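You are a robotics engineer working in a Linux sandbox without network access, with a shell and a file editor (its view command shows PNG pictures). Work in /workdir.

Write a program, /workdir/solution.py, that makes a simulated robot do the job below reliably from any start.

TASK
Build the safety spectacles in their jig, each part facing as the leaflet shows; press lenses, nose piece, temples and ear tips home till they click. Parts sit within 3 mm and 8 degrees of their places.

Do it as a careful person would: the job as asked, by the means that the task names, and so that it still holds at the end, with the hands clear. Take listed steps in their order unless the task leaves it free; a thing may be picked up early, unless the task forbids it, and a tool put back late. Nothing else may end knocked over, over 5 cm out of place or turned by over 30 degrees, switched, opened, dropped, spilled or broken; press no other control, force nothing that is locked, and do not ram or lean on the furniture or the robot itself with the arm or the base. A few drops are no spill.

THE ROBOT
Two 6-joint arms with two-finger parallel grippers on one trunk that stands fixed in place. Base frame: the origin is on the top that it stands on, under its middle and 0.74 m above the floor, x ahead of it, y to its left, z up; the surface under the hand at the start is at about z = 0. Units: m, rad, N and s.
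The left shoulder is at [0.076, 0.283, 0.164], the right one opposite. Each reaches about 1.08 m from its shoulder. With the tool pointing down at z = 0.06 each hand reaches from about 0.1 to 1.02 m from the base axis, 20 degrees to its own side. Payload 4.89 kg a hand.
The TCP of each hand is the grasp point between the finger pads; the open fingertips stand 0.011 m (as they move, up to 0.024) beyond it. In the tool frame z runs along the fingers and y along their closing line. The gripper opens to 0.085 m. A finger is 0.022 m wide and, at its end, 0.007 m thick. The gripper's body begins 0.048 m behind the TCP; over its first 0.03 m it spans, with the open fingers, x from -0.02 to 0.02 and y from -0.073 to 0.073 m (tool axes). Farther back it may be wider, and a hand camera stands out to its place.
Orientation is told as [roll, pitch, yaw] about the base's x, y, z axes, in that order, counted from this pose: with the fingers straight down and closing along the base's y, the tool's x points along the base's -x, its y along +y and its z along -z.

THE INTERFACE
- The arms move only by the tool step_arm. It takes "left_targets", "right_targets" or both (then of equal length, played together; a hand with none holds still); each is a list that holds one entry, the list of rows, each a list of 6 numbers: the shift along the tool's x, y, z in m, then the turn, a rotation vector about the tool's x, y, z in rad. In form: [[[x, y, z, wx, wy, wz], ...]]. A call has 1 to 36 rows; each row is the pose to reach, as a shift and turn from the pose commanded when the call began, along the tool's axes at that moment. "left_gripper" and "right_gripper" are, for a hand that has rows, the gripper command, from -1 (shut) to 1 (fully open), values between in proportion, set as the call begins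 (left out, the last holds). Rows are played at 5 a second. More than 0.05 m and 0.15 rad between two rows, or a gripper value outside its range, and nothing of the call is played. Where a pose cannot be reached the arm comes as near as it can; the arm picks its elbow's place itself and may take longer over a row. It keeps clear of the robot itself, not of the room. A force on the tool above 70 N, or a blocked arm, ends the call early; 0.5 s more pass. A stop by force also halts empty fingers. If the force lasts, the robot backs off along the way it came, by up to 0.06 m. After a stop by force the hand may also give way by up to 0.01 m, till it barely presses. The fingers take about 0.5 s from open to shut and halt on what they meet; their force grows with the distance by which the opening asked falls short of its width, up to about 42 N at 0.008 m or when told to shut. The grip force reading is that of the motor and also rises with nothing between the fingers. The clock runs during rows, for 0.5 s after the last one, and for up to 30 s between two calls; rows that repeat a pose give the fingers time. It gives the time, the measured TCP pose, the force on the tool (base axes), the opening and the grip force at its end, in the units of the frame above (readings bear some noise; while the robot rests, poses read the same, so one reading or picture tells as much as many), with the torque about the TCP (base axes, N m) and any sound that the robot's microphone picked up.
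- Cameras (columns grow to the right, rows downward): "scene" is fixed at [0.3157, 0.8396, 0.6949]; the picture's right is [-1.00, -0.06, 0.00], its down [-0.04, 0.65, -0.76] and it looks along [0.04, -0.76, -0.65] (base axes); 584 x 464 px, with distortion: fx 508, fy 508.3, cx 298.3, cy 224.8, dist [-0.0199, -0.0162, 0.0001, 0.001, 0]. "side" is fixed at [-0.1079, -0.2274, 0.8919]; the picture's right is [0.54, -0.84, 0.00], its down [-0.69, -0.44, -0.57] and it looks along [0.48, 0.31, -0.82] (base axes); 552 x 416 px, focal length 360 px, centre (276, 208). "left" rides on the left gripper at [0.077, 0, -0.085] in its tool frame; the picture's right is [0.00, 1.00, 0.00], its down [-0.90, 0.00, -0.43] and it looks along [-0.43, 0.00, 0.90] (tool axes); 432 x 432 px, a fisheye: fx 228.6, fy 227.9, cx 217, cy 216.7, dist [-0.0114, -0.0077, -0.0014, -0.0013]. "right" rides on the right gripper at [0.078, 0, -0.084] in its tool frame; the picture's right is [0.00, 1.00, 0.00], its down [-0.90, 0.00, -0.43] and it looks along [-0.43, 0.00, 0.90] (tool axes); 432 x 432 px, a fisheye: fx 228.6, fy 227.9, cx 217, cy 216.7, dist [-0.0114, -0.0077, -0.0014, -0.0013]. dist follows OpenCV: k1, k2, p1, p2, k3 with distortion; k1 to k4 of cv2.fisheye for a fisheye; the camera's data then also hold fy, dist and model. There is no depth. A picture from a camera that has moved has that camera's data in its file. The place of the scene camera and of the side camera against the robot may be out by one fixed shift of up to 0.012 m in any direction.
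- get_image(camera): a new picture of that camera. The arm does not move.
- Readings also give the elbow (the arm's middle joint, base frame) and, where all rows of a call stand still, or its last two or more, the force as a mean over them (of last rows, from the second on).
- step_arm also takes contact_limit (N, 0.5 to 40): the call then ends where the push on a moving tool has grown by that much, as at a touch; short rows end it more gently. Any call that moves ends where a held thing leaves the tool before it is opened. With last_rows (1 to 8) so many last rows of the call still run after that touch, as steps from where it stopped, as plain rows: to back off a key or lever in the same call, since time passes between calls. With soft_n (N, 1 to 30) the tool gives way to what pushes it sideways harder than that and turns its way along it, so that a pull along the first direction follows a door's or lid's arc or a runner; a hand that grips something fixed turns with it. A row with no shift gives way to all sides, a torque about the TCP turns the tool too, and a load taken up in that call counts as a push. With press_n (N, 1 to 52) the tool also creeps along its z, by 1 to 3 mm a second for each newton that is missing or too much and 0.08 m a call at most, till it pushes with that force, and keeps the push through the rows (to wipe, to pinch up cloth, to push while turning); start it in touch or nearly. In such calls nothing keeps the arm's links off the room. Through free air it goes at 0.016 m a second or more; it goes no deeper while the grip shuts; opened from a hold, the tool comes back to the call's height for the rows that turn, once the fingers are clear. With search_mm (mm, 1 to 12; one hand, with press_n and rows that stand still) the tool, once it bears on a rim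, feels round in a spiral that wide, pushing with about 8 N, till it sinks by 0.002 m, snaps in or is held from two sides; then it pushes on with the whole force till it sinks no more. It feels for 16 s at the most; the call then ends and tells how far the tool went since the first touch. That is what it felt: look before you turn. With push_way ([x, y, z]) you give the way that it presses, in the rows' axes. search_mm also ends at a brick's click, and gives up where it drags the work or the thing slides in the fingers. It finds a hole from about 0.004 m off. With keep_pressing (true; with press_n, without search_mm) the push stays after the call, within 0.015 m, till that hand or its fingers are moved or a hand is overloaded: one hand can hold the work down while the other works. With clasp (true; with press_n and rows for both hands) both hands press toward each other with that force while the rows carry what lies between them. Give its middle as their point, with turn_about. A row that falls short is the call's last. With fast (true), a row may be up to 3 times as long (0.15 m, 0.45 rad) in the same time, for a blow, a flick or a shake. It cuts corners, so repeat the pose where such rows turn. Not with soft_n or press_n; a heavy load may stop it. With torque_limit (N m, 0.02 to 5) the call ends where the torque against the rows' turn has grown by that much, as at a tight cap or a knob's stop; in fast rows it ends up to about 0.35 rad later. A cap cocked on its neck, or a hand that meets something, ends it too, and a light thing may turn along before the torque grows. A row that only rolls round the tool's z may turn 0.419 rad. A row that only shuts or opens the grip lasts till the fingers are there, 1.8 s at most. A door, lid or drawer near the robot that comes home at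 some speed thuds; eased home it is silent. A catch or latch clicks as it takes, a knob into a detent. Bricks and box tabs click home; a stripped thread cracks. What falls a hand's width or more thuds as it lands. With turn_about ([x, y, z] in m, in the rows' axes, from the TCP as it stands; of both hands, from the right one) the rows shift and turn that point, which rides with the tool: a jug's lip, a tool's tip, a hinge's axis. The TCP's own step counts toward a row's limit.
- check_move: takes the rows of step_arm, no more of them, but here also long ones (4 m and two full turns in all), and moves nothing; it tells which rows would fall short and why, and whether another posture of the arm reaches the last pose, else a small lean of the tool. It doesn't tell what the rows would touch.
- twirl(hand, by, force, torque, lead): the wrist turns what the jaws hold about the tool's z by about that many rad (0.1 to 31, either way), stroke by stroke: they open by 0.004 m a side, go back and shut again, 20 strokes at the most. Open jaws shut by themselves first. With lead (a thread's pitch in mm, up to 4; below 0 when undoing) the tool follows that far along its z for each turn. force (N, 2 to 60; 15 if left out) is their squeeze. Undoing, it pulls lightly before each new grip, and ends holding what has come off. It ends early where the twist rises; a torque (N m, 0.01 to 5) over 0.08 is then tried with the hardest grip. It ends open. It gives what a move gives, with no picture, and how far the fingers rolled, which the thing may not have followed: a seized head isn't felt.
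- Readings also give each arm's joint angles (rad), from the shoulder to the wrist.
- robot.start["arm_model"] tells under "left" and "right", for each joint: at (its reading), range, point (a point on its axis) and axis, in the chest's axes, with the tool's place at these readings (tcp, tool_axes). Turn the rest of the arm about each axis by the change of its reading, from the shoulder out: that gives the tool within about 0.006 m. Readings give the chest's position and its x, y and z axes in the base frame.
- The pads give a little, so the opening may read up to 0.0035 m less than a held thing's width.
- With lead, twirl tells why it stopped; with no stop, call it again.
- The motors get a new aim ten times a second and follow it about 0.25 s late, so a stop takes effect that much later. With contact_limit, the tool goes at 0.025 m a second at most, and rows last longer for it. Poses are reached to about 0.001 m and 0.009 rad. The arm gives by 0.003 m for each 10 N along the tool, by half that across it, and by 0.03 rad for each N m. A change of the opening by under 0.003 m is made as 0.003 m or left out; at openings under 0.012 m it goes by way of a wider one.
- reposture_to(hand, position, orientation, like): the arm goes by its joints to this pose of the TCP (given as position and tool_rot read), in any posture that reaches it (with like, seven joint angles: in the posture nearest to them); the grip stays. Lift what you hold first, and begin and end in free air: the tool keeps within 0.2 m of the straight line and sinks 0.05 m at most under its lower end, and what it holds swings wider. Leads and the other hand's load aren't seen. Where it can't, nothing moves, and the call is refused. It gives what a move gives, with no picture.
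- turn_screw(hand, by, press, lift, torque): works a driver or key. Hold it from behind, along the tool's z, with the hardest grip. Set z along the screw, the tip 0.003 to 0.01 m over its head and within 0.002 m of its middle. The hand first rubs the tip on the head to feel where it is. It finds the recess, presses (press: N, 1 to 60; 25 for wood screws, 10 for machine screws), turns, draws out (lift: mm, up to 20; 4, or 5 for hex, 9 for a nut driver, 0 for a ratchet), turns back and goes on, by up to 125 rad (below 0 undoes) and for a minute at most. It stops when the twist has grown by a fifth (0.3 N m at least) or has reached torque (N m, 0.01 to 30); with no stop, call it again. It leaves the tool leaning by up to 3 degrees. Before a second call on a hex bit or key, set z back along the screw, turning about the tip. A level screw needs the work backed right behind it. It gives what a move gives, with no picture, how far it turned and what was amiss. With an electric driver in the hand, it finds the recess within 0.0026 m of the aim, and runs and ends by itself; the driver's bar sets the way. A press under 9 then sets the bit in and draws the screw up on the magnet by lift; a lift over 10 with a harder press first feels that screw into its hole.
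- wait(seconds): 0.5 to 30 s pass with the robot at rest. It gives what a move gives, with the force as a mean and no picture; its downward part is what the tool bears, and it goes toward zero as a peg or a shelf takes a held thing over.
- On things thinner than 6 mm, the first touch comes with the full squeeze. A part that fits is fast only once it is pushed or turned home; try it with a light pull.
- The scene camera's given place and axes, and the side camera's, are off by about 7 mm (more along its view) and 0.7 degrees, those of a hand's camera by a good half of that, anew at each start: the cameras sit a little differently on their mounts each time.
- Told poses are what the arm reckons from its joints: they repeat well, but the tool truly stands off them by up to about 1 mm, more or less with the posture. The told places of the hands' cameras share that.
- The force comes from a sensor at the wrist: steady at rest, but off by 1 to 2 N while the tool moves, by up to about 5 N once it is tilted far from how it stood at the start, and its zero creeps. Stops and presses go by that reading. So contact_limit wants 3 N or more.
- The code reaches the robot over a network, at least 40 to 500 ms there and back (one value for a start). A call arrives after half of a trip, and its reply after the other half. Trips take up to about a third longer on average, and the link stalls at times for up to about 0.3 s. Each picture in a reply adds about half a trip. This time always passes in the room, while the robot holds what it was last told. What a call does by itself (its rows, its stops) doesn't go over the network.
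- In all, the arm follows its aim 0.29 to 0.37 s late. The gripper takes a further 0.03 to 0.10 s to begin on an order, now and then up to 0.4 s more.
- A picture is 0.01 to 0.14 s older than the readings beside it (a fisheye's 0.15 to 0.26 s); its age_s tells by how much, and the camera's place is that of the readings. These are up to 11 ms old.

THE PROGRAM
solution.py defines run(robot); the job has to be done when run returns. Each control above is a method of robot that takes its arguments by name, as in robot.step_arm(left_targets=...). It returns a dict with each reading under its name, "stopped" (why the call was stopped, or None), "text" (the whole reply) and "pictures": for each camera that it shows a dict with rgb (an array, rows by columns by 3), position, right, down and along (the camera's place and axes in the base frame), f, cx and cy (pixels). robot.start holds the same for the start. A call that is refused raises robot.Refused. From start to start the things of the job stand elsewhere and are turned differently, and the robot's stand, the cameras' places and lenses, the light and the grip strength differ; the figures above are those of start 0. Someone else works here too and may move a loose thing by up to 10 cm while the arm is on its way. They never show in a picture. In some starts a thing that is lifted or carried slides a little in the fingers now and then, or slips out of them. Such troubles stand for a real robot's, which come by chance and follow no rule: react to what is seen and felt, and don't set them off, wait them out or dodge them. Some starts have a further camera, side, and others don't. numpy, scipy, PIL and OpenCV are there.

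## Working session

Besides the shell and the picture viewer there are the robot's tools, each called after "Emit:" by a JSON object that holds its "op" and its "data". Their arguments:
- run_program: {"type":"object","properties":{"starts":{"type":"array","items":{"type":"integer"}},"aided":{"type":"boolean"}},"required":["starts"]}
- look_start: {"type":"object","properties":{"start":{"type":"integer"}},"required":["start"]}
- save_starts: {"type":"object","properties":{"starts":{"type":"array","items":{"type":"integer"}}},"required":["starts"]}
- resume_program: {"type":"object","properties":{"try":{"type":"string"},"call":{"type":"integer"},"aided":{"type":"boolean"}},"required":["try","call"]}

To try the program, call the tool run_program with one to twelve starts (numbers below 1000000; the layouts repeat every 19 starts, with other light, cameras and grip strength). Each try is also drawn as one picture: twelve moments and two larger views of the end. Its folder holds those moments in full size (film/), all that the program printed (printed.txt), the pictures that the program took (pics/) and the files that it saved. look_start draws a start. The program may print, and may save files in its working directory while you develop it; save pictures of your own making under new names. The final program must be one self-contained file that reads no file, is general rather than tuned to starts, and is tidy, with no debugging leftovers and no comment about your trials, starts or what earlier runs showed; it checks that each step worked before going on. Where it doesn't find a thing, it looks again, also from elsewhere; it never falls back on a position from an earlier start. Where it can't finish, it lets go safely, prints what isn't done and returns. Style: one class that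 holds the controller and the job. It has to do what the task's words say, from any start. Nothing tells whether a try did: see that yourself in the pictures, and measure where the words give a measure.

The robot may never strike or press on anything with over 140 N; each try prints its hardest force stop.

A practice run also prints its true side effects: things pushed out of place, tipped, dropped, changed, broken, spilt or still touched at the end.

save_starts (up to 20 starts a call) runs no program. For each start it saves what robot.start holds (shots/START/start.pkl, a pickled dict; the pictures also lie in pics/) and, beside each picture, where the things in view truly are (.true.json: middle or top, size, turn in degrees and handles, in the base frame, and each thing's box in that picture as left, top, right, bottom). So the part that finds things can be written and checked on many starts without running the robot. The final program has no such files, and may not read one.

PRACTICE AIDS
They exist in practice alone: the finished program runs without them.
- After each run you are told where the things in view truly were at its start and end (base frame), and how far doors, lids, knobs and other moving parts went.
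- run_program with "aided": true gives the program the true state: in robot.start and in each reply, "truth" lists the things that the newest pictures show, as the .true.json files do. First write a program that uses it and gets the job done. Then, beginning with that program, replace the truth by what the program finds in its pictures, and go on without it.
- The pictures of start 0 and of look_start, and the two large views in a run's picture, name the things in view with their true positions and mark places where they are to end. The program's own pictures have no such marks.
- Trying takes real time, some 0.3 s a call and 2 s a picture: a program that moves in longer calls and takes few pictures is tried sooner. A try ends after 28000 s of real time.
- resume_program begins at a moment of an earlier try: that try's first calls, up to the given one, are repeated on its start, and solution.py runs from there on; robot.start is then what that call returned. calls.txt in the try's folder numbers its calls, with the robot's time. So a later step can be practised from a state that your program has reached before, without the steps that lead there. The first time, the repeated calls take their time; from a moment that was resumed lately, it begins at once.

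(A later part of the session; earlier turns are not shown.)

```bash
cd /workdir; cat runs/024_start5/notes.txt | cut -c1-220; echo ======; cat runs/024_start13/notes.txt | cut -c1-220
```

```text
   ! 2 ['head pan, tilt: [0.11, 1.173]']
   ! 4 ['head pan, tilt: [0.11, 1.173]']
   ! 7 ['head pan, tilt: [0.11, 1.173]']
   ! 10 ['head pan, tilt: [0.11, 1.173]']
   ! 11 ['head pan, tilt: [0.11, 1.173]']
   ! 14 ['head pan, tilt: [0.11, 1.173]']
   ! 17 ['head pan, tilt: [0.11, 1.173]']
   ! 18 ['head pan, tilt: [0.11, 1.173]']
   ! 20 ['head pan, tilt: [0.11, 1.173]']
   ! 23 ['head pan, tilt: [0.11, 1.173]']
   ! 26 ['head pan, tilt: [0.11, 1.173]']
   ! 27 ['head pan, tilt: [0.11, 1.173]']
   ! 30 ['head pan, tilt: [0.11, 1.173]']
  31 calib sup 0.85 n 773 moved [-2.8, -0.5, 0.0, 0.0, 0.0, -4.8]  
  31 calib sup 0.84 n 584 moved [-1.9, 0.8, 0.0, 0.0, 0.0, -1.2]  
31 stock lens 0.91 [-0.7, 0.7, -1.9] y0 t6 | lens 0.85 [0.7, 1.3, 0.0] y-1 t2 | ear  0.98 [-0.0, 0.5, -0.5] y0 t0 | ear  0.96 [0.1, 0.1, -0.5] y0 t0 | nose 0.69 [-0.9, 0.7, 5.8] y180 t132 | temp 0.76 [-0.9, 0.1, 0.4] y0 
   ! 33 ['head pan, tilt: [0.11, 1.173]']
   ! 36 ['head pan, tilt: [0.11, 1.173]']
   ! 39 ['head pan, tilt: [0.11, 1.173]']
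   ! 42 ['head pan, tilt: [0.11, 1.173]']
  43 calib sup 0.83 n 3142 moved [1.0, -0.7, 0.0, 0.0, 0.0, -4.1]  
   ! 45 ['head pan, tilt: [0.11, 1.173]']
   ! 46 ['head pan, tilt: [0.11, 1.173]']
   ! 48 ['head pan, tilt: [0.11, 1.173]']
   ! 49 ['head pan, tilt: [0.11, 1.173]']
   ! 52 ['head pan, tilt: [0.11, 1.173]']
   ! 53 ['head pan, tilt: [0.11, 1.173]']
   ! 56 ['head pan, tilt: [0.11, 1.173]']
   ! 59 ['head pan, tilt: [0.11, 1.173]']
   ! 60 ['head pan, tilt: [0.11, 1.173]']
  61 calib sup 0.81 n 3392 moved [-0.9, -1.4, 0.0, 0.0, 0.0, 1.8]  
61 stock lens 0.76 [1.2, 1.2, -0.5] y-179 t1 | lens 0.74 [-0.1, -0.1, -0.8] y-179 t4 | ear  0.97 [0.4, 0.7, -0.6] y0 t0 | ear  0.97 [0.3, 0.6, -0.5] y0 t0 | nose 0.82 [1.6, -0.4, 0.3] y0 t2 | temp 0.74 [-0.1, 0.7, 0.4] y
   ! 63 ['head pan, tilt: [0.11, 1.173]']
   ! 66 ['head pan, tilt: [0.11, 1.173]']
   ! 67 ['head pan, tilt: [0.11, 1.173]']
   ! 70 ['head pan, tilt: [0.11, 1.173]']
   ! 72 ['head pan, tilt: [0.11, 1.173]']
 74 plan lens left lean 0/0 w 33.7 open 48 cost -0.9 score 0.98  err [0.8, -0.0, -0.5] y0 t0 
   ! 76 ['head pan, tilt: [0.11, 1.173]']
  77 there sup 1.00 n 97 moved [0.1, 0.4, 0.4, -17.1, 6.8, 4.8] err [0.9, 0.5, -0.1] y0 t1 
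   ! 78 ['head pan, tilt: [0.11, 1.173]']
   ! 79 ['head pan, tilt: [0.11, 1.173]']
   ! 80 ['head pan, tilt: [0.11, 1.173]']
   ! 81 ['head pan, tilt: [0.11, 1.173]']
  81 grip width 34.0 height 0.2 
   ! 82 ['head pan, tilt: [0.11, 1.173]']
   ! 84 ['head pan, tilt: [0.11, 1.173]']
   SLID 84 lens [-2.3, 1.2, 0.1] y0 t-2 w 34.0
  85 frame sup 0.88 n 269 moved [0.3, 0.2, -0.2, 0.4, -0.0, -0.3]  
  85 held sup 0.60 n 94 moved [1.3, -0.3, 0.2, 0.1, -0.1, 0.2] err [0.7, 1.1, 0.0] y0 t-3 
  85 slid sup 0.95 n 97 moved [1.2, -1.6, 0.5, -56.2, -0.1, -0.1] err [0.6, 0.0, 0.4] y0 t0 
   ! 86 ['head pan, tilt: [0.11, 1.173]']
   ! 87 ['head pan, tilt: [0.11, 1.173]']
   ! 88 ['head pan, tilt: [0.11, 1.173]']
  88 peck u 0.0 v 0.0 height 2.3 
   ! 89 ['head pan, tilt: [0.11, 1.173]']
   ! 90 ['head pan, tilt: [0.11, 1.173]']
   ! 91 ['head pan, tilt: [0.11, 1.173]']
   ! 92 ['head pan, tilt: [0.11, 1.173]']
   ! 93 ['head pan, tilt: [0.11, 1.173]']
   ! 94 ['head pan, tilt: [0.11, 1.173]']
   ! 95 ['head pan, tilt: [0.11, 1.173]']
   ! 96 ['head pan, tilt: [0.11, 1.173]']
   ! 97 ['head pan, tilt: [0.11, 1.173]']
  97 press push 36.1 sunk -1.5 snap
   ! 98 ['head pan, tilt: [0.11, 1.173]']
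   ! 99 ['head pan, tilt: [0.11, 1.173]']
   ! 100 ['head pan, tilt: [0.11, 1.173]']
   ! 101 ['head pan, tilt: [0.11, 1.173]']
   ! 102 ['head pan, tilt: [0.11, 1.173]']
   ! 104 ['head pan, tilt: [0.11, 1.173]']
   ! 105 ['head pan, tilt: [0.11, 1.173]']
   ! 107 ['head pan, tilt: [0.11, 1.173]']
   ! 108 ['head pan, tilt: [0.11, 1.173]']
   ! 111 ['head pan, tilt: [0.11, 1.173]']
   ! 114 ['head pan, tilt: [0.11, 1.173]']
   ! 115 ['head pan, tilt: [0.11, 1.173]']
   ! 116 ['head pan, tilt: [0.11, 1.173]']
   ! 118 ['head pan, tilt: [0.11, 1.173]']
 120 plan lens right lean 0/0 w 33.7 open 48 cost -0.9 score 0.88  err [0.5, 0.6, -0.2] y0 t0 
   ! 122 ['head pan, tilt: [0.11, 1.173]']
  123 there sup 1.00 n 95 moved [0.0, 1.1, 0.6, -21.3, 8.9, -2.8] err [0.5, 1.8, 0.4] y0 t1 
   ! 124 ['head pan, tilt: [0.11, 1.173]']
   ! 125 ['head pan, tilt: [0.11, 1.173]']
   ! 126 ['head pan, tilt: [0.11, 1.173]']
   ! 127 ['head pan, tilt: [0.11, 1.173]']
  127 grip width 34.0 height -0.2 
   ! 128 ['head pan, tilt: [0.11, 1.173]']
   ! 130 ['head pan, tilt: [0.11, 1.173]']
  131 frame sup 0.84 n 296 moved [1.0, 0.9, 0.5, -0.4, 0.1, -1.4]  
  131 held sup 0.90 n 92 moved [1.4, 0.1, 0.0, -1.8, -0.1, -0.1] err [0.7, 0.9, -0.3] y0 t0 
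  131 slid sup 0.96 n 94 moved [1.4, 0.3, 0.5, -21.0, -0.1, -0.0] err [0.7, 1.1, 0.1] y0 t1 
   ! 132 ['head pan, tilt: [0.11, 1.173]']
   ! 133 ['head pan, tilt: [0.11, 1.173]']
   ! 134 ['head pan, tilt: [0.11, 1.173]']
  134 peck u 0.0 v 0.0 height 1.2 
   ! 135 ['head pan, tilt: [0.11, 1.173]']
   ! 136 ['head pan, tilt: [0.11, 1.173]']
   ! 137 ['head pan, tilt: [0.11, 1.173]']
   ! 138 ['head pan, tilt: [0.11, 1.173]']
   ! 139 ['head pan, tilt: [0.11, 1.173]']
   ! 140 ['head pan, tilt: [0.11, 1.173]']
   ! 141 ['head pan, tilt: [0.11, 1.173]']
   ! 142 ['head pan, tilt: [0.11, 1.173]']
   ! 143 ['head pan, tilt: [0.11, 1.173]']
  143 press push 35.0 sunk -1.5 snap
   ! 144 ['head pan, tilt: [0.11, 1.173]']
   ! 145 ['head pan, tilt: [0.11, 1.173]']
   ! 146 ['head pan, tilt: [0.11, 1.173]']
   ! 148 ['head pan, tilt: [0.11, 1.173]']
   ! 149 ['head pan, tilt: [0.11, 1.173]']
   ! 150 ['head pan, tilt: [0.11, 1.173]']
   ! 152 ['head pan, tilt: [0.11, 1.173]']
   ! 155 ['head pan, tilt: [0.11, 1.173]']
   ! 158 ['head pan, tilt: [0.11, 1.173]']
   ! 159 ['head pan, tilt: [0.11, 1.173]']
   ! 161 ['head pan, tilt: [0.11, 1.173]']
 163 plan nose piece left lean 14/0 w 12.4 open 26 cost -1.2 score 0.95  err [1.3, -0.8, 0.2] y0 t0 
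   ! 165 ['head pan, tilt: [0.11, 1.173]']
  166 there sup 0.87 n 91 moved [-0.1, 0.0, 0.0, 4.0, 4.7, -1.1] err [1.2, -0.8, 0.2] y0 t0 
   ! 167 ['head pan, tilt: [0.11, 1.173]']
   ! 168 ['head pan, tilt: [0.11, 1.173]']
   ! 169 ['head pan, tilt: [0.11, 1.173]']
   ! 170 ['head pan, tilt: [0.11, 1.173]']
  170 grip width 13.5 height -0.1 
   ! 171 ['head pan, tilt: [0.11, 1.173]']
   ! 173 ['head pan, tilt: [0.11, 1.173]']
  174 frame sup 0.63 n 267 moved [-0.7, -1.1, -0.7, -0.2, 0.1, 1.4]  
  174 held sup 0.84 n 96 moved [0.5, 0.1, 0.3, -0.1, -0.0, -0.4] err [1.1, -0.7, -0.5] y0 t-1 
  174 slid sup 0.87 n 96 moved [1.0, 0.1, -0.5, -0.0, 16.1, -0.5] err [1.6, -0.7, -1.1] y0 t0 
   ! 175 ['head pan, tilt: [0.11, 1.173]']
   ! 176 ['head pan, tilt: [0.11, 1.173]']
   ! 177 ['head pan, tilt: [0.11, 1.173]']
  177 peck u 0.0 v 0.0 height 5.3 
   ! 178 ['head pan, tilt: [0.11, 1.173]']
   ! 179 ['head pan, tilt: [0.11, 1.173]']
  179 peck u 1.4 v 0.0 height 5.7 
   ! 180 ['head pan, tilt: [0.11, 1.173]']
   ! 181 ['head pan, tilt: [0.11, 1.173]']
  181 peck u -1.4 v 0.0 height 6.2 
   ! 182 ['head pan, tilt: [0.11, 1.173]']
   ! 183 ['head pan, tilt: [0.11, 1.173]']
  183 peck u 0.0 v 1.2 height 6.3 
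   ! 184 ['head pan, tilt: [0.11, 1.173]']
   ! 185 ['head pan, tilt: [0.11, 1.173]']
  185 peck u 0.0 v -1.2 height 5.7 
   ! 186 ['head pan, tilt: [0.11, 1.173]']
   ! 187 ['head pan, tilt: [0.11, 1.173]']
  187 peck u 0.0 v 0.0 height 2.5 
   ! 188 ['head pan, tilt: [0.11, 1.173]']
   ! 189 ['head pan, tilt: [0.11, 1.173]']
  189 press push 19.9 sunk -1.5 snap
   ! 190 ['head pan, tilt: [0.11, 1.173]']
   ! 191 ['head pan, tilt: [0.11, 1.173]']
   ! 192 ['head pan, tilt: [0.11, 1.173]']
   ! 193 ['head pan, tilt: [0.11, 1.173]']
   ! 195 ['head pan, tilt: [0.11, 1.173]']
   ! 196 ['head pan, tilt: [0.11, 1.173]']
   ! 198 ['head pan, tilt: [0.11, 1.173]']
   ! 199 ['head pan, tilt: [0.11, 1.173]']
   ! 202 ['head pan, tilt: [0.11, 1.173]']
   ! 205 ['head pan, tilt: [0.11, 1.173]']
   ! 206 ['head pan, tilt: [0.11, 1.173]']
   ! 207 ['head pan, tilt: [0.11, 1.173]']
   ! 209 ['head pan, tilt: [0.11, 1.173]']
 211 plan temple right lean 0/0 w 3.9 open 18 cost -1.4 score 0.84  err [0.4, 0.2, 0.1] y-3 t0 
   ! 213 ['head pan, tilt: [0.11, 1.173]']
   ! 214 ['head pan, tilt: [0.11, 1.173]']
  215 there sup 0.76 n 82 moved [-0.2, 0.3, -0.0, 3.6, 0.7, 6.4] err [0.2, 0.3, 0.0] y-3 t0 
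   ! 216 ['head pan, tilt: [0.11, 1.173]']
   ! 217 ['head pan, tilt: [0.11, 1.173]']
   ! 218 ['head pan, tilt: [0.11, 1.173]']
   ! 219 ['head pan, tilt: [0.11, 1.173]']
  219 grip width 4.1 height 0.1 
   ! 220 ['head pan, tilt: [0.11, 1.173]']
   MOVED 220 ear tip by 28 to [192, -303, 62]
   MOVED 220 ear tip by 25 to [255, -270, 59]
   MOVED 220 temple holder by 30 to [198, -232, 45]
   ! 222 ['head pan, tilt: [0.11, 1.173]']
   MOVED 222 ear tip by 271 to [203, -4, 81]
   MOVED 222 ear tip by 267 to [275, -4, 79]
   MOVED 222 temple holder by 291 to [242, 56, 64]
  223 frame sup 0.01 n 193 moved [-0.4, -0.6, 0.5, 0.1, -0.2, -2.2]  
  223 trouble #### the frame is not where it was 
   ! 225 ['head pan, tilt: [0.11, 1.173]']
   MOVED 225 ear tip by 300 to [191, -304, 71]
   MOVED 225 ear tip by 267 to [255, -271, 68]
   MOVED 225 temple holder by 291 to [197, -232, 54]
   ! 226 ['head pan, tilt: [0.11, 1.173]']
   MOVED 226 ear tip by 6 to [192, -303, 65]
   MOVED 226 ear tip by 6 to [256, -270, 62]
   MOVED 226 temple holder by 6 to [198, -231, 48]
   ! 227 ['head pan, tilt: [0.11, 1.173]']
   MOVED 227 ear tip by 12 to [192, -303, 53]
   MOVED 227 ear tip by 11 to [256, -270, 50]
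   MOVED 227 temple holder by 11 to [198, -232, 37]
   ! 228 ['head pan, tilt: [0.11, 1.173]']
   MOVED 228 ear tip by 15 to [192, -304, 38]
   MOVED 228 ear tip by 14 to [256, -270, 36]
   MOVED 228 temple holder by 16 to [199, -232, 21]
  228 peck u 0.0 v 0.0 height 11.9 
   ! 229 ['head pan, tilt: [0.11, 1.173]']
   MOVED 229 ear tip by 4 to [191, -303, 34]
   MOVED 229 temple holder by 6 to [199, -232, 15]
   ! 230 ['head pan, tilt: [0.11, 1.173]']
   MOVED 230 safety frame temple by 8 to [142, -194, 66]
   ! 231 ['head pan, tilt: [0.11, 1.173]']
   ! 233 ['head pan, tilt: [0.11, 1.173]']
   ! 235 ['head pan, tilt: [0.11, 1.173]']
   ! 236 ['head pan, tilt: [0.11, 1.173]']
   ! 239 ['head pan, tilt: [0.11, 1.173]']
   ! 242 ['head pan, tilt: [0.11, 1.173]']
   ! 243 ['head pan, tilt: [0.11, 1.173]']
   ! 246 ['head pan, tilt: [0.11, 1.173]']
   ! 249 ['head pan, tilt: [0.11, 1.173]']
   ! 250 ['head pan, tilt: [0.11, 1.173]']
   ! 252 ['head pan, tilt: [0.11, 1.173]']
   ! 253 ['head pan, tilt: [0.11, 1.173]']
   ! 256 ['head pan, tilt: [0.11, 1.173]']
   ! 259 ['head pan, tilt: [0.11, 1.173]']
   ! 260 ['head pan, tilt: [0.11, 1.173]']
   ! 263 ['head pan, tilt: [0.11, 1.173]']
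264 stock ear  0.99 [0.4, 0.5, -0.3] y0 t0 | ear  0.97 [0.5, 0.6, -0.4] y0 t0 | temp 0.74 [0.5, 0.9, 0.4] y0 t0 | temp 0.66 [0.1, 0.7, 0.3] y0 t0 | side 0.80 [0.5, 0.5, 1.1] y-68 t-2 | side 0.73 [1.0, 1.1, -0.0] y-3 t2 c
   ! 266 ['head pan, tilt: [0.11, 1.173]']
   ! 267 ['head pan, tilt: [0.11, 1.173]']
   ! 269 ['head pan, tilt: [0.11, 1.173]']
   ! 270 ['head pan, tilt: [0.11, 1.173]']
   ! 273 ['head pan, tilt: [0.11, 1.173]']
   ! 276 ['head pan, tilt: [0.11, 1.173]']
   ! 277 ['head pan, tilt: [0.11, 1.173]']
   ! 278 ['head pan, tilt: [0.11, 1.173]']
   ! 280 ['head pan, tilt: [0.11, 1.173]']
 282 plan temple right lean 0/0 w 3.9 open 18 cost -1.4 score 0.89  err [1.3, 0.6, 0.2] y-2 t0 
   ! 284 ['head pan, tilt: [0.11, 1.173]']
   ! 285 ['head pan, tilt: [0.11, 1.173]']
  286 there sup 0.80 n 82 moved [0.2, 0.2, -0.0, -0.0, 3.7, 4.6] err [1.7, 0.8, 0.1] y-1 t0 
   ! 287 ['head pan, tilt: [0.11, 1.173]']
   ! 288 ['head pan, tilt: [0.11, 1.173]']
   ! 289 ['head pan, tilt: [0.11, 1.173]']
   ! 290 ['head pan, tilt: [0.11, 1.173]']
  290 grip width 4.1 height 0.4 
   ! 291 ['head pan, tilt: [0.11, 1.173]']
   ! 293 ['head pan, tilt: [0.11, 1.173]']
   SLID 293 temple [13.5, -27.3, -7.5] y-3 t-34 w 8.9
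   MOVED 293 nose piece by 16 to [201, 54, 51]
   MOVED 293 safety lens by 24 to [199, 21, 55]
   MOVED 293 safety lens by 9 to [201, 85, 40]
   MOVED 293 ear tip by 3 to [190, -301, 34]
   MOVED 293 safety frame front by 16 to [200, 53, 46]
  294 frame sup 0.22 n 189 moved [2.5, 1.7, 0.7, 0.0, -0.1, 3.5]  
  294 held sup 0.02 n 151 moved [-0.0, 0.1, -0.0, -0.0, -0.0, -0.0] err [14.4, 27.6, 22.2] y-4 t-34 
  294 slid sup 0.09 n 117 moved [-11.8, 0.6, -3.2, 1.0, 108.6, -3.2] err [8.5, 28.0, 18.6] y-4 t-29 
   ! 295 ['head pan, tilt: [0.11, 1.173]']
   SLID 295 temple [5.4, 23.8, 7.7] y-1 t-17 w 4.1
   MOVED 295 nose piece by 14 to [200, 50, 37]
   MOVED 295 safety lens by 21 to [197, 17, 34]
   MOVED 295 safety lens by 7 to [200, 83, 33]
   MOVED 295 safety frame front by 14 to [198, 50, 32]
   ! 296 ['head pan, tilt: [0.11, 1.173]']
   SLID 296 temple [1.5, 1.2, -0.8] y0 t-19 w 3.5
   ! 297 ['head pan, tilt: [0.11, 1.173]']
  297 peck u 0.0 v 0.0 height 25.8 
   ! 298 ['head pan, tilt: [0.11, 1.173]']
   ! 299 ['head pan, tilt: [0.11, 1.173]']
  299 peck u 1.4 v 0.0 height 25.2 
   ! 300 ['head pan, tilt: [0.11, 1.173]']
   ! 301 ['head pan, tilt: [0.11, 1.173]']
  301 peck u -1.4 v 0.0 height 25.3 
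   ! 302 ['head pan, tilt: [0.11, 1.173]']
   ! 303 ['head pan, tilt: [0.11, 1.173]']
  303 peck u 0.0 v 1.2 height 25.3 
   ! 304 ['head pan, tilt: [0.11, 1.173]']
   SLID 304 temple [-0.7, 1.8, -0.4] y0 t-20 w 3.5
   ! 305 ['head pan, tilt: [0.11, 1.173]']
  305 peck u 0.0 v -1.2 height 25.2 
   ! 306 ['head pan, tilt: [0.11, 1.173]']
   ! 307 ['head pan, tilt: [0.11, 1.173]']
  307 peck u 0.0 v 0.0 height 25.3 
   ! 308 ['head pan, tilt: [0.11, 1.173]']
   ! 309 ['head pan, tilt: [0.11, 1.173]']
  309 peck u 2.8 v 0.0 height 25.0 
   ! 310 ['head pan, tilt: [0.11, 1.173]']
   ! 311 ['head pan, tilt: [0.11, 1.173]']
  311 peck u -2.8 v 0.0 height 25.3 
   ! 312 ['head pan, tilt: [0.11, 1.173]']
   ! 313 ['head pan, tilt: [0.11, 1.173]']
  313 peck u 1.4 v 1.2 height 25.3 
   ! 314 ['head pan, tilt: [0.11, 1.173]']
   ! 315 ['head pan, tilt: [0.11, 1.173]']
  315 peck u -1.4 v -1.2 height 24.8 
   ! 316 ['head pan, tilt: [0.11, 1.173]']
   ! 317 ['head pan, tilt: [0.11, 1.173]']
  317 peck u 1.4 v -1.2 height 25.0 
   ! 318 ['head pan, tilt: [0.11, 1.173]']
   ! 319 ['head pan, tilt: [0.11, 1.173]']
  319 peck u -1.4 v 1.2 height 25.1 
   ! 320 ['head pan, tilt: [0.11, 1.173]']
   ! 321 ['head pan, tilt: [0.11, 1.173]']
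  321 peck u 4.2 v 0.0 height 24.9 
   ! 322 ['head pan, tilt: [0.11, 1.173]']
   ! 323 ['head pan, tilt: [0.11, 1.173]']
  323 peck u -4.2 v 0.0 height 19.3 
   ! 324 ['head pan, tilt: [0.11, 1.173]']
   SLID 324 temple [2.0, -0.4, -0.5] y0 t-22 w 3.5
   ! 325 ['head pan, tilt: [0.11, 1.173]']
   ! 326 ['head pan, tilt: [0.11, 1.173]']
   SLID 326 temple [2.5, 0.3, -0.7] y0 t-24 w 3.5
   ! 327 ['head pan, tilt: [0.11, 1.173]']
   ! 328 ['head pan, tilt: [0.11, 1.173]']
   SLID 328 temple [0.8, -0.6, -1.8] y0 t-27 w 3.5
   ! 329 ['head pan, tilt: [0.11, 1.173]']
< truncated lines 312-413 >
... [0.11, 1.173]']
  455 peck u 0.0 v 0.0 height 2.3 
   ! 456 ['head pan, tilt: [0.11, 1.173]']
   ! 457 ['head pan, tilt: [0.11, 1.173]']
  457 press push 17.2 sunk -1.6 snap
   ! 458 ['head pan, tilt: [0.11, 1.173]']
   ! 459 ['head pan, tilt: [0.11, 1.173]']
   ! 460 ['head pan, tilt: [0.11, 1.173]']
   ! 461 ['head pan, tilt: [0.11, 1.173]']
   MOVED 461 safety frame temple by 4 to [217, 116, 89]
   MOVED 461 safety frame temple by 5 to [211, -17, 89]
   ! 462 ['head pan, tilt: [0.11, 1.173]']
   ! 463 ['head pan, tilt: [0.11, 1.173]']
   ! 465 ['head pan, tilt: [0.11, 1.173]']
   ! 468 ['head pan, tilt: [0.11, 1.173]']
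  469 frame sup 0.66 n 953 moved [0.3, 0.3, 1.1, 4.1, 94.5, -10.5]  
  469 temple sup 0.77 n 289 moved [-0.4, 0.0, 0.2, 1.8, 7.6, -0.2] err [0.5, 1.0, -0.5] y0 t0 
   ! 471 ['head pan, tilt: [0.11, 1.173]']
   ! 474 ['head pan, tilt: [0.11, 1.173]']
   ! 475 ['head pan, tilt: [0.11, 1.173]']
   ! 478 ['head pan, tilt: [0.11, 1.173]']
   ! 481 ['head pan, tilt: [0.11, 1.173]']
   ! 484 ['head pan, tilt: [0.11, 1.173]']
   ! 486 ['head pan, tilt: [0.11, 1.173]']
 488 plan side shield right lean 44/45 w 37.0 open 51 cost 3.3 score 0.89 VIA TABLE err [1.1, 1.2, -0.1] y-89 t0 
   ! 490 ['head pan, tilt: [0.11, 1.173]']
  491 there sup 0.92 n 86 moved [0.0, -0.4, 0.2, 0.7, -5.2, 4.3] err [1.1, 0.9, 0.2] y-129 t0 
   ! 492 ['head pan, tilt: [0.11, 1.173]']
   ! 493 ['head pan, tilt: [0.11, 1.173]']
   ! 494 ['head pan, tilt: [0.11, 1.173]']
   ! 495 ['head pan, tilt: [0.11, 1.173]']
  495 grip width 36.7 height 0.0 
   ! 496 ['head pan, tilt: [0.11, 1.173]']
   ! 498 ['head pan, tilt: [0.11, 1.173]']
   ! 499 ['head pan, tilt: [0.11, 1.173]']
   ! 500 ['head pan, tilt: [0.11, 1.173]']
   ! 501 ['head pan, tilt: [0.11, 1.173]']
   ! 502 ['head pan, tilt: [0.11, 1.173]']
   ! 503 ['head pan, tilt: [0.11, 1.173]']
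   ! 505 ['head pan, tilt: [0.11, 1.173]']
   ! 506 ['head pan, tilt: [0.11, 1.173]']
   ! 508 ['head pan, tilt: [0.11, 1.173]']
   ! 509 ['head pan, tilt: [0.11, 1.173]']
   ! 512 ['head pan, tilt: [0.11, 1.173]']
   ! 513 ['head pan, tilt: [0.11, 1.173]']
   ! 514 ['head pan, tilt: [0.11, 1.173]']
   ! 517 ['head pan, tilt: [0.11, 1.173]']
   ! 519 ['head pan, tilt: [0.11, 1.173]']
 521 plan side shield left lean 0/5 w 9.1 open 23 cost -0.6 score 0.77  err [0.4, -0.3, 0.1] y1 t0 
   ! 523 ['head pan, tilt: [0.11, 1.173]']
   ! 524 ['head pan, tilt: [0.11, 1.173]']
  525 there sup 0.89 n 65 moved [0.0, -0.4, 0.1, -0.3, -3.9, -6.2] err [0.4, -0.5, 0.2] y0 t0 
   ! 526 ['head pan, tilt: [0.11, 1.173]']
   ! 527 ['head pan, tilt: [0.11, 1.173]']
   ! 528 ['head pan, tilt: [0.11, 1.173]']
   ! 529 ['head pan, tilt: [0.11, 1.173]']
  529 grip width 9.2 height 0.4 
   ! 530 ['head pan, tilt: [0.11, 1.173]']
   ! 532 ['head pan, tilt: [0.11, 1.173]']
  533 frame sup 0.50 n 303 moved [-0.8, -0.9, -1.1, 3.0, -92.0, 4.6]  
  533 held sup 0.51 n 86 moved [0.0, -0.3, 0.1, -0.3, -0.8, -0.1] err [0.7, -0.1, -0.5] y0 t-1 
  533 slid sup 0.53 n 85 moved [0.1, -0.3, -0.4, -2.9, -56.6, 0.1] err [-0.2, -0.0, -1.5] y0 t-4 
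   ! 534 ['head pan, tilt: [0.11, 1.173]']
   ! 535 ['head pan, tilt: [0.11, 1.173]']
   ! 536 ['head pan, tilt: [0.11, 1.173]']
  536 peck u 0.0 v 0.0 height 103.2 
   ! 537 ['head pan, tilt: [0.11, 1.173]']
   ! 538 ['head pan, tilt: [0.11, 1.173]']
   MOVED 538 safety frame temple by 8 to [226, 115, 89]
   MOVED 538 safety frame temple by 7 to [217, -17, 89]
   ! 539 ['head pan, tilt: [0.11, 1.173]']
  539 slide height 38.1 
   ! 540 ['head pan, tilt: [0.11, 1.173]', 'heard: thud']
   MOVED 540 side shield by 99 to [126, 163, 4]
   MOVED 540 nose piece by 3 to [199, 51, 37]
   MOVED 540 safety lens by 3 to [195, 18, 34]
   MOVED 540 safety frame temple by 10 to [218, 116, 89]
   MOVED 540 safety frame temple by 11 to [208, -17, 89]
   ! 541 ['head pan, tilt: [0.11, 1.173]']
   ! 542 ['head pan, tilt: [0.11, 1.173]']
   ! 544 ['head pan, tilt: [0.11, 1.173]']
   ! 547 ['head pan, tilt: [0.11, 1.173]']
   ! 548 ['head pan, tilt: [0.11, 1.173]']
   ! 551 ['head pan, tilt: [0.11, 1.173]']
   ! 554 ['head pan, tilt: [0.11, 1.173]']
   ! 557 ['head pan, tilt: [0.11, 1.173]']
  558 trouble #### the side shield is not where it was seen 
   ! 560 ['head pan, tilt: [0.11, 1.173]']
   ! 561 ['head pan, tilt: [0.11, 1.173]']
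======
  31 calib sup 0.74 n 886 moved [-0.3, -1.5, 0.0, 0.0, 0.0, 4.2]  
  31 calib sup 0.64 n 477 moved [2.8, -7.8, 0.0, 0.0, 0.0, -8.7]  
31 stock lens 0.89 [1.0, 1.0, -0.6] y180 t3 | lens 0.85 [1.3, 1.2, -0.7] y0 t1 | ear  0.93 [0.8, 1.8, -0.3] y0 t0 | ear  0.89 [0.1, 1.6, -0.5] y0 t0 | nose 0.56 [1.5, 1.7, 0.4] y-92 t73 | temp 0.73 [0.8, 1.5, 0.4] y0 t0 
  49 calib sup 0.77 n 3008 moved [-1.5, -0.5, 0.0, 0.0, 0.0, 6.7]  
  66 calib sup 0.76 n 3699 moved [0.8, -0.1, 0.0, 0.0, 0.0, -1.0]  
66 stock lens 0.80 [1.0, 0.7, 0.1] y180 t0 | lens 0.78 [1.3, 1.2, -0.1] y179 t1 | ear  0.91 [0.3, 0.9, -0.8] y0 t0 | ear  0.83 [-0.3, 0.8, -0.6] y0 t0 | nose 0.79 [0.4, 1.7, 4.6] y179 t153 | temp 0.67 [0.8, 1.4, 0.5] y0 
 79 plan lens left lean 0/0 w 33.7 open 48 cost -0.9 score 0.93  err [0.4, 0.6, -0.2] y1 t0 
  83 there sup 1.00 n 101 moved [0.1, 0.7, 0.6, -13.2, 2.5, -1.9] err [0.4, 1.3, 0.4] y0 t1 
  87 grip width 34.0 height 0.1 
  91 frame sup 0.87 n 288 moved [-0.1, 0.1, 0.3, 0.3, 0.0, -0.2]  
  91 held sup 0.85 n 115 moved [0.1, 0.1, 0.0, -2.0, -0.1, -0.2] err [-0.2, 1.1, 0.0] y1 t0 
  91 slid sup 0.91 n 116 moved [0.1, -0.3, -0.3, -32.6, 0.0, -0.4] err [-0.2, 0.8, -0.3] y1 t2 
  94 peck u 0.0 v 0.0 height 1.2 
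  103 press push 37.4 sunk -1.5 snap
 122 plan lens left lean 0/0 w 33.7 open 48 cost -0.9 score 0.85  err [0.8, 0.8, -0.5] y-180 t0 
  125 there sup 0.98 n 103 moved [-0.0, -0.3, 1.0, 25.7, -3.0, -8.2] err [0.8, 0.4, 0.5] y180 t1 
  129 grip width 34.0 height 0.2 
   SLID 132 lens [2.0, -0.1, 1.0] y179 t-1 w 34.0
  133 frame sup 0.80 n 230 moved [0.5, -0.3, -0.2, -0.6, -0.0, -4.3]  
  133 held sup 0.42 n 85 moved [0.4, -0.1, -0.1, 0.1, -0.1, -0.0] err [0.8, 2.8, 0.5] y180 t-2 
  133 slid sup 0.89 n 90 moved [0.4, -2.2, -0.2, 1.3, 0.0, -0.1] err [0.8, 0.6, 0.4] y180 t-2 
  136 peck u 0.0 v 0.0 height 1.8 
  144 press push 27.6 sunk -1.3 snap
 160 plan nose piece left lean 15/0 w 12.4 open 26 cost -1.1 score 0.95  err [0.2, 0.9, 0.2] y0 t0 
  163 there sup 0.82 n 95 moved [-0.1, 0.3, 0.1, 6.0, -1.4, 0.4] err [0.1, 1.2, 0.3] y0 t0 
  167 grip width 14.7 height -0.1 
  172 frame sup 0.56 n 299 moved [0.5, -0.0, -0.5, 0.5, 0.1, 4.2]  
  172 held sup 0.84 n 102 moved [1.3, 0.5, 0.8, 0.3, -0.7, -0.7] err [0.6, 0.6, 1.0] y0 t-1 
  172 slid sup 0.89 n 98 moved [2.3, 0.5, -0.4, 0.5, 17.2, -0.8] err [1.6, 0.6, -0.1] y0 t0 
  175 peck u 0.0 v 0.0 height 6.6 
  177 peck u 1.4 v 0.0 height 7.2 
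  179 peck u -1.4 v 0.0 height 3.5 
   SLID 183 nose piece [2.2, 0.4, -3.1] y0 t-3 w 14.0
  186 press push 51.3 sunk -3.4 
  198 press push 33.1 sunk -1.5 snap
 215 plan temple left lean 0/0 w 3.9 open 18 cost -1.4 score 0.91  err [0.4, 0.6, 0.0] y-2 t0 
  219 there sup 0.78 n 89 moved [0.1, 0.1, 0.0, -1.9, 1.8, 3.1] err [0.6, 0.8, 0.0] y-2 t0 
  223 grip width 4.0 height 0.2 
   MOVED 224 side shield by 32 to [213, -99, 61]
   MOVED 224 ear tip by 29 to [136, -138, 63]
   MOVED 224 ear tip by 27 to [193, -182, 60]
   MOVED 224 temple holder by 30 to [203, -113, 45]
   MOVED 226 side shield by 210 to [342, 124, 80]
   MOVED 226 ear tip by 251 to [305, 47, 82]
   MOVED 226 ear tip by 293 to [377, 46, 79]
   MOVED 226 temple holder by 261 to [343, 107, 65]
  227 frame sup 0.00 n 198 moved [-0.0, -0.1, 0.5, -0.1, -0.1, -0.1]  
  227 trouble #### the frame is not where it was 
   MOVED 229 side shield by 221 to [214, -100, 70]
   MOVED 229 ear tip by 250 to [137, -139, 71]
   MOVED 229 ear tip by 254 to [194, -182, 68]
   MOVED 229 temple holder by 261 to [204, -114, 54]
   MOVED 230 side shield by 7 to [213, -99, 63]
   MOVED 230 ear tip by 6 to [136, -139, 65]
   MOVED 230 ear tip by 7 to [193, -182, 61]
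   MOVED 230 temple holder by 6 to [203, -113, 48]
   MOVED 231 side shield by 11 to [213, -98, 52]
   MOVED 231 ear tip by 12 to [136, -138, 53]
   MOVED 231 ear tip by 11 to [193, -181, 50]
   MOVED 231 temple holder by 12 to [203, -113, 36]
   MOVED 232 side shield by 15 to [213, -99, 37]
   MOVED 232 ear tip by 14 to [136, -139, 39]
   MOVED 232 ear tip by 14 to [193, -182, 36]
   MOVED 232 temple holder by 15 to [203, -114, 21]
  232 peck u 0.0 v 0.0 height 12.4 
   MOVED 233 side shield by 8 to [212, -98, 29]
   MOVED 233 ear tip by 5 to [136, -138, 34]
   MOVED 233 temple holder by 6 to [203, -113, 15]
   MOVED 234 safety frame temple by 11 to [213, -46, 66]
267 stock ear  0.93 [0.1, 1.1, -0.7] y0 t0 | ear  0.88 [-0.1, 1.2, -0.8] y0 t0 | temp 0.76 [-0.2, 1.5, 0.4] y0 t0 | temp 0.70 [-0.2, 1.6, 0.3] y0 t0 | side 0.76 [0.5, 0.7, -0.5] y1 t2 | side 0.49 [-0.0, 0.8, -0.4] y-2 t2
 284 plan temple left lean 0/0 w 3.9 open 18 cost -1.4 score 0.91  err [0.1, 0.8, -0.1] y-2 t1 
  288 there sup 0.77 n 91 moved [0.1, -0.5, -0.0, 1.1, 5.7, -2.1] err [0.5, 0.2, -0.1] y-2 t1 
  292 grip width 4.0 height 0.1 
   SLID 295 temple [11.3, -25.3, -6.6] y-3 t-33 w 11.5
   MOVED 295 nose piece by 16 to [302, 104, 51]
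   MOVED 295 safety lens by 9 to [301, 135, 40]
   MOVED 295 safety lens by 24 to [301, 71, 55]
   MOVED 295 safety frame front by 16 to [301, 102, 46]
  296 frame sup 0.16 n 188 moved [3.1, 0.6, 0.6, -0.0, -0.1, -7.5]  
  296 held sup 0.02 n 164 moved [0.0, 0.2, -0.0, -0.0, -0.0, -0.0] err [10.9, 26.6, 17.6] y-4 t-33 
  296 slid sup 0.12 n 127 moved [-11.2, 0.6, -3.9, 1.8, 75.9, -2.5] err [3.8, 26.9, 13.5] y-4 t-30 
   SLID 297 temple [7.6, 23.7, 8.5] y0 t-20 w 4.0
   MOVED 297 nose piece by 16 to [300, 100, 35]
   MOVED 297 safety lens by 9 to [300, 133, 31]
   MOVED 297 safety lens by 24 to [300, 67, 31]
   MOVED 297 safety frame front by 16 to [300, 100, 30]
   SLID 298 temple [1.4, 1.5, -0.5] y0 t-21 w 3.5
  299 peck u 0.0 v 0.0 height 21.9 
  301 peck u 1.4 v 0.0 height 21.7 
  303 peck u -1.4 v 0.0 height 21.5 
  305 peck u 0.0 v 1.2 height 21.5 
  307 peck u 0.0 v -1.2 height 21.4 
  309 peck u 0.0 v 0.0 height 21.2 
  311 peck u 2.8 v 0.0 height 21.2 
  313 peck u -2.8 v 0.0 height 21.5 
  315 peck u 1.4 v 1.2 height 21.5 
  317 peck u -1.4 v -1.2 height 21.2 
  319 peck u 1.4 v -1.2 height 21.3 
  321 peck u -1.4 v 1.2 height 21.3 
  323 peck u 4.2 v 0.0 height 21.4 
  325 peck u -4.2 v 0.0 height 20.9 
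  326 trouble #### the temple does not go in 
   SLID 328 temple [-1.6, 1.2, 1.8] y0 t-21 w 3.5
  331 peck u 0.0 v 0.0 height 26.3 
  333 peck u 1.4 v 0.0 height 26.4 
  335 peck u -1.4 v 0.0 height 26.2 
   SLID 337 temple [2.8, -0.4, -1.3] y0 t-24 w 3.5
  337 peck u 0.0 v 1.2 height 17.0 
   MOVED 339 safety frame temple by 23 to [204, -37, 35]
372 stock ear  0.89 [0.3, 0.9, -0.4] y0 t0 | ear  0.87 [-0.6, 1.7, -0.5] y0 t0 | temp 0.70 [0.3, 1.9, -0.7] y3 t1 | temp 0.64 [0.3, 1.3, 0.4] y0 t0 | side 0.81 [-0.0, 1.6, 0.1] y0 t1 | side 0.61 [0.5, 1.3, 0.2] y-3 t1 cl
 389 plan temple left lean 13/44 w 4.0 open 18 cost 0.2 score 0.83  err [1.0, 1.1, -0.1] y0 t0 
  392 there sup 0.91 n 158 moved [-0.8, 0.5, -0.1, 7.7, -1.9, 5.4] err [0.2, 1.5, -0.4] y1 t0 
  396 grip width 4.0 height 0.3 
  400 frame sup 0.60 n 265 moved [-4.4, -0.1, -0.7, 0.3, 0.1, 1.6]  
  400 held sup 0.81 n 173 moved [0.1, 1.0, -0.1, 2.0, -0.2, -0.5] err [-0.2, 1.1, -0.3] y1 t0 
  400 slid sup 0.83 n 172 moved [-1.5, 1.0, 0.9, 2.4, 46.7, -1.1] err [0.8, 1.1, 0.7] y1 t3 
  403 peck u 0.0 v 0.0 height 2.0 
  404 press push 9.8 sunk -1.4 snap
  416 frame sup 0.67 n 712 moved [0.2, -0.3, 0.6, 4.9, -1.1, 8.4]  
  416 temple sup 0.80 n 307 moved [-0.0, -0.0, -0.0, 0.0, 0.2, -0.0] err [0.2, 1.0, 0.4] y1 t0 
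 434 plan temple right lean 0/0 w 3.9 open 18 cost -1.4 score 0.91  err [-0.5, 1.4, -0.8] y0 t0 
  438 there sup 0.80 n 77 moved [0.3, -0.0, -0.0, 4.2, 0.5, 13.0] err [-0.2, 1.1, -0.8] y1 t0 
  442 grip width 4.0 height 0.5 
  446 frame sup 0.45 n 311 moved [-1.0, 0.3, -0.2, -5.0, -0.2, -3.2]  
  446 held sup 0.62 n 91 moved [0.1, 1.2, 0.0, 1.4, -0.6, 0.3] err [-1.0, 1.3, -0.6] y0 t0 
  446 slid sup 0.67 n 91 moved [1.5, 1.1, 1.2, -0.2, -62.1, -0.2] err [-2.9, 1.3, 0.5] y0 t3 
  449 peck u 0.0 v 0.0 height 6.3 
  451 peck u 1.4 v 0.0 height 6.5 
  453 peck u -1.4 v 0.0 height 1.5 
  455 press push 16.6 sunk -1.5 snap
  466 frame sup 0.66 n 839 moved [0.5, 0.4, 0.4, 2.3, -0.7, -5.9]  
  466 temple sup 0.82 n 284 moved [-0.0, -0.1, -0.1, 0.5, 0.4, 0.0] err [0.2, 0.7, 0.1] y0 t0 
 499 plan side shield right lean 0/0 w 9.1 open 23 cost -0.7 score 0.78  err [-0.1, 0.8, 0.4] y1 t0 
  502 there sup 0.90 n 73 moved [0.4, 0.4, 0.0, 5.2, -6.6, -13.4] err [0.1, 1.0, 0.4] y0 t0 
  506 grip width 9.2 height -0.0 
  511 frame sup 0.40 n 276 moved [-0.3, -0.1, -0.5, -2.5, 2.1, -0.8]  
  511 held sup 0.64 n 76 moved [-0.5, 0.7, -0.4, -0.1, -0.1, -0.8] err [0.9, 0.6, -0.5] y0 t0 
  511 slid sup 0.68 n 75 moved [-0.4, 0.7, -1.2, 0.1, 27.5, -1.2] err [1.4, 0.6, -1.0] y0 t2 
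  514 peck u 0.0 v 0.0 height 103.3 
  517 slide height 40.7 
   MOVED 518 side shield by 42 to [297, 167, 51]
  531 shield sup 0.96 n 0 moved [-0.6, 0.1, 0.5, -0.8, 0.8, 41.9] err [0.1, 0.5, 0.1] y1 t0 
 569 plan side shield left lean 0/0 w 9.1 open 23 cost -0.8 score 0.61  err [0.6, 1.2, 0.1] y0 t0 
  572 there sup 0.88 n 76 moved [0.2, 0.2, 0.0, -0.4, 1.7, 1.0] err [0.9, 1.4, 0.1] y0 t0 
  576 grip width 9.2 height -0.1 
  580 frame sup 0.33 n 267 moved [-0.0, -0.0, 0.2, 0.7, 0.5, 1.0]  
  580 held sup 0.61 n 80 moved [-0.3, 0.6, -0.2, -0.2, 0.3, -0.1] err [0.4, 0.9, -0.9] y0 t-1 
  580 slid sup 0.67 n 79 moved [1.3, 0.6, -2.9, -0.6, -26.9, -0.6] err [1.5, 0.8, -3.9] y0 t0 
  583 peck u 0.0 v 0.0 height 103.0 
  586 slide height 38.0 
   MOVED 587 side shield by 38 to [297, 33, 51]
  599 shield sup 1.00 n 0 moved [0.9, -0.4, 0.3, -1.4, 0.8, 31.0] err [0.4, 1.1, -0.0] y0 t0 
 614 plan ear tip left lean 0/0 w 9.0 open 23 cost -1.4 score 1.06  err [0.2, 1.0, -0.7] y-1 t0 
  617 there sup 0.93 n 87 moved [-0.3, -0.2, 0.1, -3.2, -6.0, 0.3] err [-0.2, 0.9, -0.7] y-1 t1 
  621 grip width 9.2 height 0.5 
  625 frame sup 0.47 n 285 moved [1.0, -0.0, -0.1, 0.9, -0.6, -5.2]  
  625 held sup 0.90 n 75 moved [0.7, 0.7, 1.1, -0.1, 9.5, -0.3] err [0.0, 0.4, 0.6] y-1 t-1 
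  625 slid sup 0.96 n 92 moved [-0.1, 0.8, 1.0, 0.1, 35.8, -0.0] err [-0.3, 0.5, 0.7] y-1 t0 
  628 peck u 0.0 v 0.0 height 6.4 
  629 press push 22.7 sunk -5.3 snap
 651 plan ear tip right lean 0/0 w 9.0 open 23 cost -1.4 score 1.07  err [0.1, 0.7, -0.9] y-1 t0 
  655 there sup 0.92 n 83 moved [-0.2, 0.2, 0.0, -0.9, -9.2, 11.8] err [-0.3, 0.8, -0.9] y0 t1 
  659 grip width 9.2 height -0.1 
  663 frame sup 0.37 n 269 moved [-1.0, 0.0, 0.1, 0.0, -0.6, 2.9]  
  663 held sup 0.92 n 72 moved [0.4, 1.3, 0.3, 0.1, 0.0, 0.1] err [-0.0, 1.4, 0.2] y0 t0 
  663 slid sup 0.91 n 82 moved [-0.5, 1.3, 2.1, -0.7, -15.1, 0.1] err [-1.3, 1.4, 2.0] y0 t1 
  666 peck u 0.0 v 0.0 height 9.7 
  667 press push 10.0 sunk -9.3 snap
```

```bash
cd /workdir/dev; cat sc.py; python sc.py 024_start5 195 235 nose
```

```text
"""sc.py RUN a b [name]: calls a..b"""
from lib import *
L=rlog(sys.argv[1])
for e in L[int(sys.argv[2])-1:int(sys.argv[3])]:
    r=e['read']; kw=e['kw']
    if 'pic' in e: print(e['n'],'pic',kw['camera'],e['where'][-3:]); continue
    h='left' if 'left_targets' in kw else 'right'; rows=kw.get(h+'_targets',[[]])[0]
    tr=[(np.round(np.array(t['centre'])*1000).astype(int).tolist(),t['yaw'],t['tilt']) for t in r.get('truth') or [] if len(sys.argv)>4 and sys.argv[4] in t['name']]
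    print(e['n'],'%.0fs'%r['time'],h[0],len(rows),{k:v for k,v in kw.items() if k in('contact_limit','press_n','soft_n')} or '',np.round(np.array(r[h+'_position'])*1000,1).tolist(),'F',r[h+'_contact_force'],'w %.1f'%(r[h+'_width']*1000),(r['stopped'] or '')[:40],'SNAP' if 'snap' in r['text'] else '',tr or '')
195 400s l 19  [466.1, 402.0, 420.3] F [-0.4, 0.0, 0.2] w 19.2   [([201, 50, 35], -90.0, 0)]
196 402s r 3  [470.6, -399.9, 418.3] F [0.0, -0.1, -0.3] w 85.3   [([201, 50, 35], -90.0, 0)]
197 402s r 21  [470.6, -399.9, 418.3] F [0.0, -0.1, -0.3] w 85.3   [([201, 50, 35], -90.0, 0)]
198 407s r 20  [124.7, -184.3, 194.0] F [1.6, -0.7, -0.5] w 85.3   [([201, 50, 35], -90.0, 0)]
199 409s r 3  [125.0, -184.7, 148.9] F [1.7, -1.1, -0.3] w 85.3   [([201, 50, 35], -90.0, 0)]
200 pic right ['examine', 'look_round', 'look']
201 409s r 12  [125.0, -184.7, 148.9] F [1.7, -1.1, -0.3] w 85.3   [([201, 50, 35], -90.0, 0)]
202 414s r 14  [151.3, -177.1, 148.8] F [0.2, -1.6, -0.3] w 85.3   [([201, 50, 35], -90.0, 0)]
203 pic right ['examine', 'look_round', 'look']
204 414s r 21  [151.3, -177.1, 148.8] F [0.2, -1.6, -0.3] w 85.3   [([201, 50, 35], -90.0, 0)]
205 420s r 20  [170.6, -198.7, 181.0] F [-0.8, -0.5, -0.5] w 85.3   [([201, 50, 35], -90.0, 0)]
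206 424s r 20  [191.0, -221.3, 181.1] F [-1.5, 0.7, 0.1] w 85.3   [([201, 50, 35], -90.0, 0)]
207 426s r 3  [192.0, -222.7, 180.9] F [-1.5, 0.9, -0.2] w 85.3   [([201, 50, 35], -90.0, 0)]
208 pic right ['examine', 'look_round', 'look']
209 431s r 3  [192.0, -222.7, 180.9] F [-1.6, 0.7, 0.3] w 18.4   [([201, 50, 35], -90.0, 0)]
210 431s r 22  [192.0, -222.7, 180.9] F [-1.6, 0.7, 0.3] w 18.4   [([201, 50, 35], -90.0, 0)]
211 431s r 28  [192.0, -222.7, 180.9] F [-1.6, 0.7, 0.3] w 18.4   [([201, 50, 35], -90.0, 0)]
212 431s r 21  [192.0, -222.7, 180.9] F [-1.6, 0.7, 0.3] w 18.4   [([201, 50, 35], -90.0, 0)]
213 437s r 20  [144.7, -193.0, 181.4] F [0.2, -0.6, 0.0] w 18.4   [([201, 50, 35], -90.0, 0)]
214 438s r 3  [144.8, -193.1, 164.9] F [-0.2, -0.2, -0.1] w 18.4   [([201, 50, 35], -90.0, 0)]
215 pic right ['do_step', 'pick', 'look']
216 440s r 1  [144.9, -192.9, 160.6] F [0.3, 0.2, 0.2] w 18.4   [([201, 50, 35], -90.0, 0)]
217 444s r 15 {'contact_limit': 4} [144.4, -193.0, 107.4] F [0.0, -0.4, 0.5] w 18.4   [([201, 50, 35], -90.0, 0)]
218 446s r 4 {'contact_limit': 4} [144.6, -193.0, 105.8] F [0.0, -0.1, 0.5] w 18.4   [([201, 50, 35], -90.0, 0)]
219 448s r 3  [144.4, -192.6, 105.8] F [0.1, 0.1, 0.6] w 4.1   [([201, 50, 35], -90.0, 0)]
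220 450s r 8  [144.2, -192.4, 140.8] F [0.0, -0.4, -4.6] w 4.1   [([201, 50, 35], -90.0, 0)]
221 450s r 9  [144.2, -192.4, 140.8] F [0.0, -0.4, -4.6] w 4.1   [([201, 50, 35], -90.0, 0)]
222 454s r 11  [211.6, 115.8, 160.5] F [0.3, -0.2, -4.3] w 4.1   [([201, 50, 35], -90.0, 0)]
223 pic right ['insert', 'line_up', 'look']
224 454s r 9  [211.6, 115.8, 160.5] F [0.3, -0.2, -4.3] w 4.1   [([201, 50, 35], -90.0, 0)]
225 458s r 11  [144.0, -192.6, 150.5] F [0.2, 0.0, -4.2] w 4.1   [([201, 50, 35], -90.0, 0)]
226 459s r 2  [144.9, -192.0, 144.9] F [0.6, -0.6, -4.2] w 4.1   [([201, 50, 35], -90.0, 0)]
227 461s r 4 {'contact_limit': 4} [144.5, -192.7, 134.0] F [0.6, -0.1, -4.2] w 4.1   [([201, 50, 35], -90.0, 0)]
228 465s r 17 {'contact_limit': 4} [144.8, -192.3, 117.7] F [-0.8, 0.0, -2.8] w 4.1   [([201, 50, 35], -90.0, 0)]
229 468s r 17 {'contact_limit': 4} [144.9, -192.4, 114.3] F [-0.5, 0.9, -1.3] w 4.1 stopped in row 8 (right hand): the force  [([201, 50, 35], -90.0, 0)]
230 470s r 3  [145.0, -192.4, 113.4] F [0.1, 0.2, -0.2] w 10.8   [([201, 50, 35], -90.0, 0)]
231 472s r 9  [144.5, -192.6, 173.6] F [0.4, 0.2, -0.2] w 10.8   [([201, 50, 35], -90.0, 0)]
232 472s r 17  [144.5, -192.6, 173.6] F [0.4, 0.2, -0.2] w 10.8   [([201, 50, 35], -90.0, 0)]
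233 477s r 19  [471.7, -399.9, 418.4] F [0.0, 0.0, -0.1] w 10.8   [([201, 50, 35], -90.0, 0)]
234 477s r 6  [471.7, -399.9, 418.4] F [0.0, 0.0, -0.1] w 10.8   [([201, 50, 35], -90.0, 0)]
235 480s r 8  [380.6, -319.6, 299.1] F [-0.2, 0.0, 0.0] w 10.8   [([201, 50, 35], -90.0, 0)]
```

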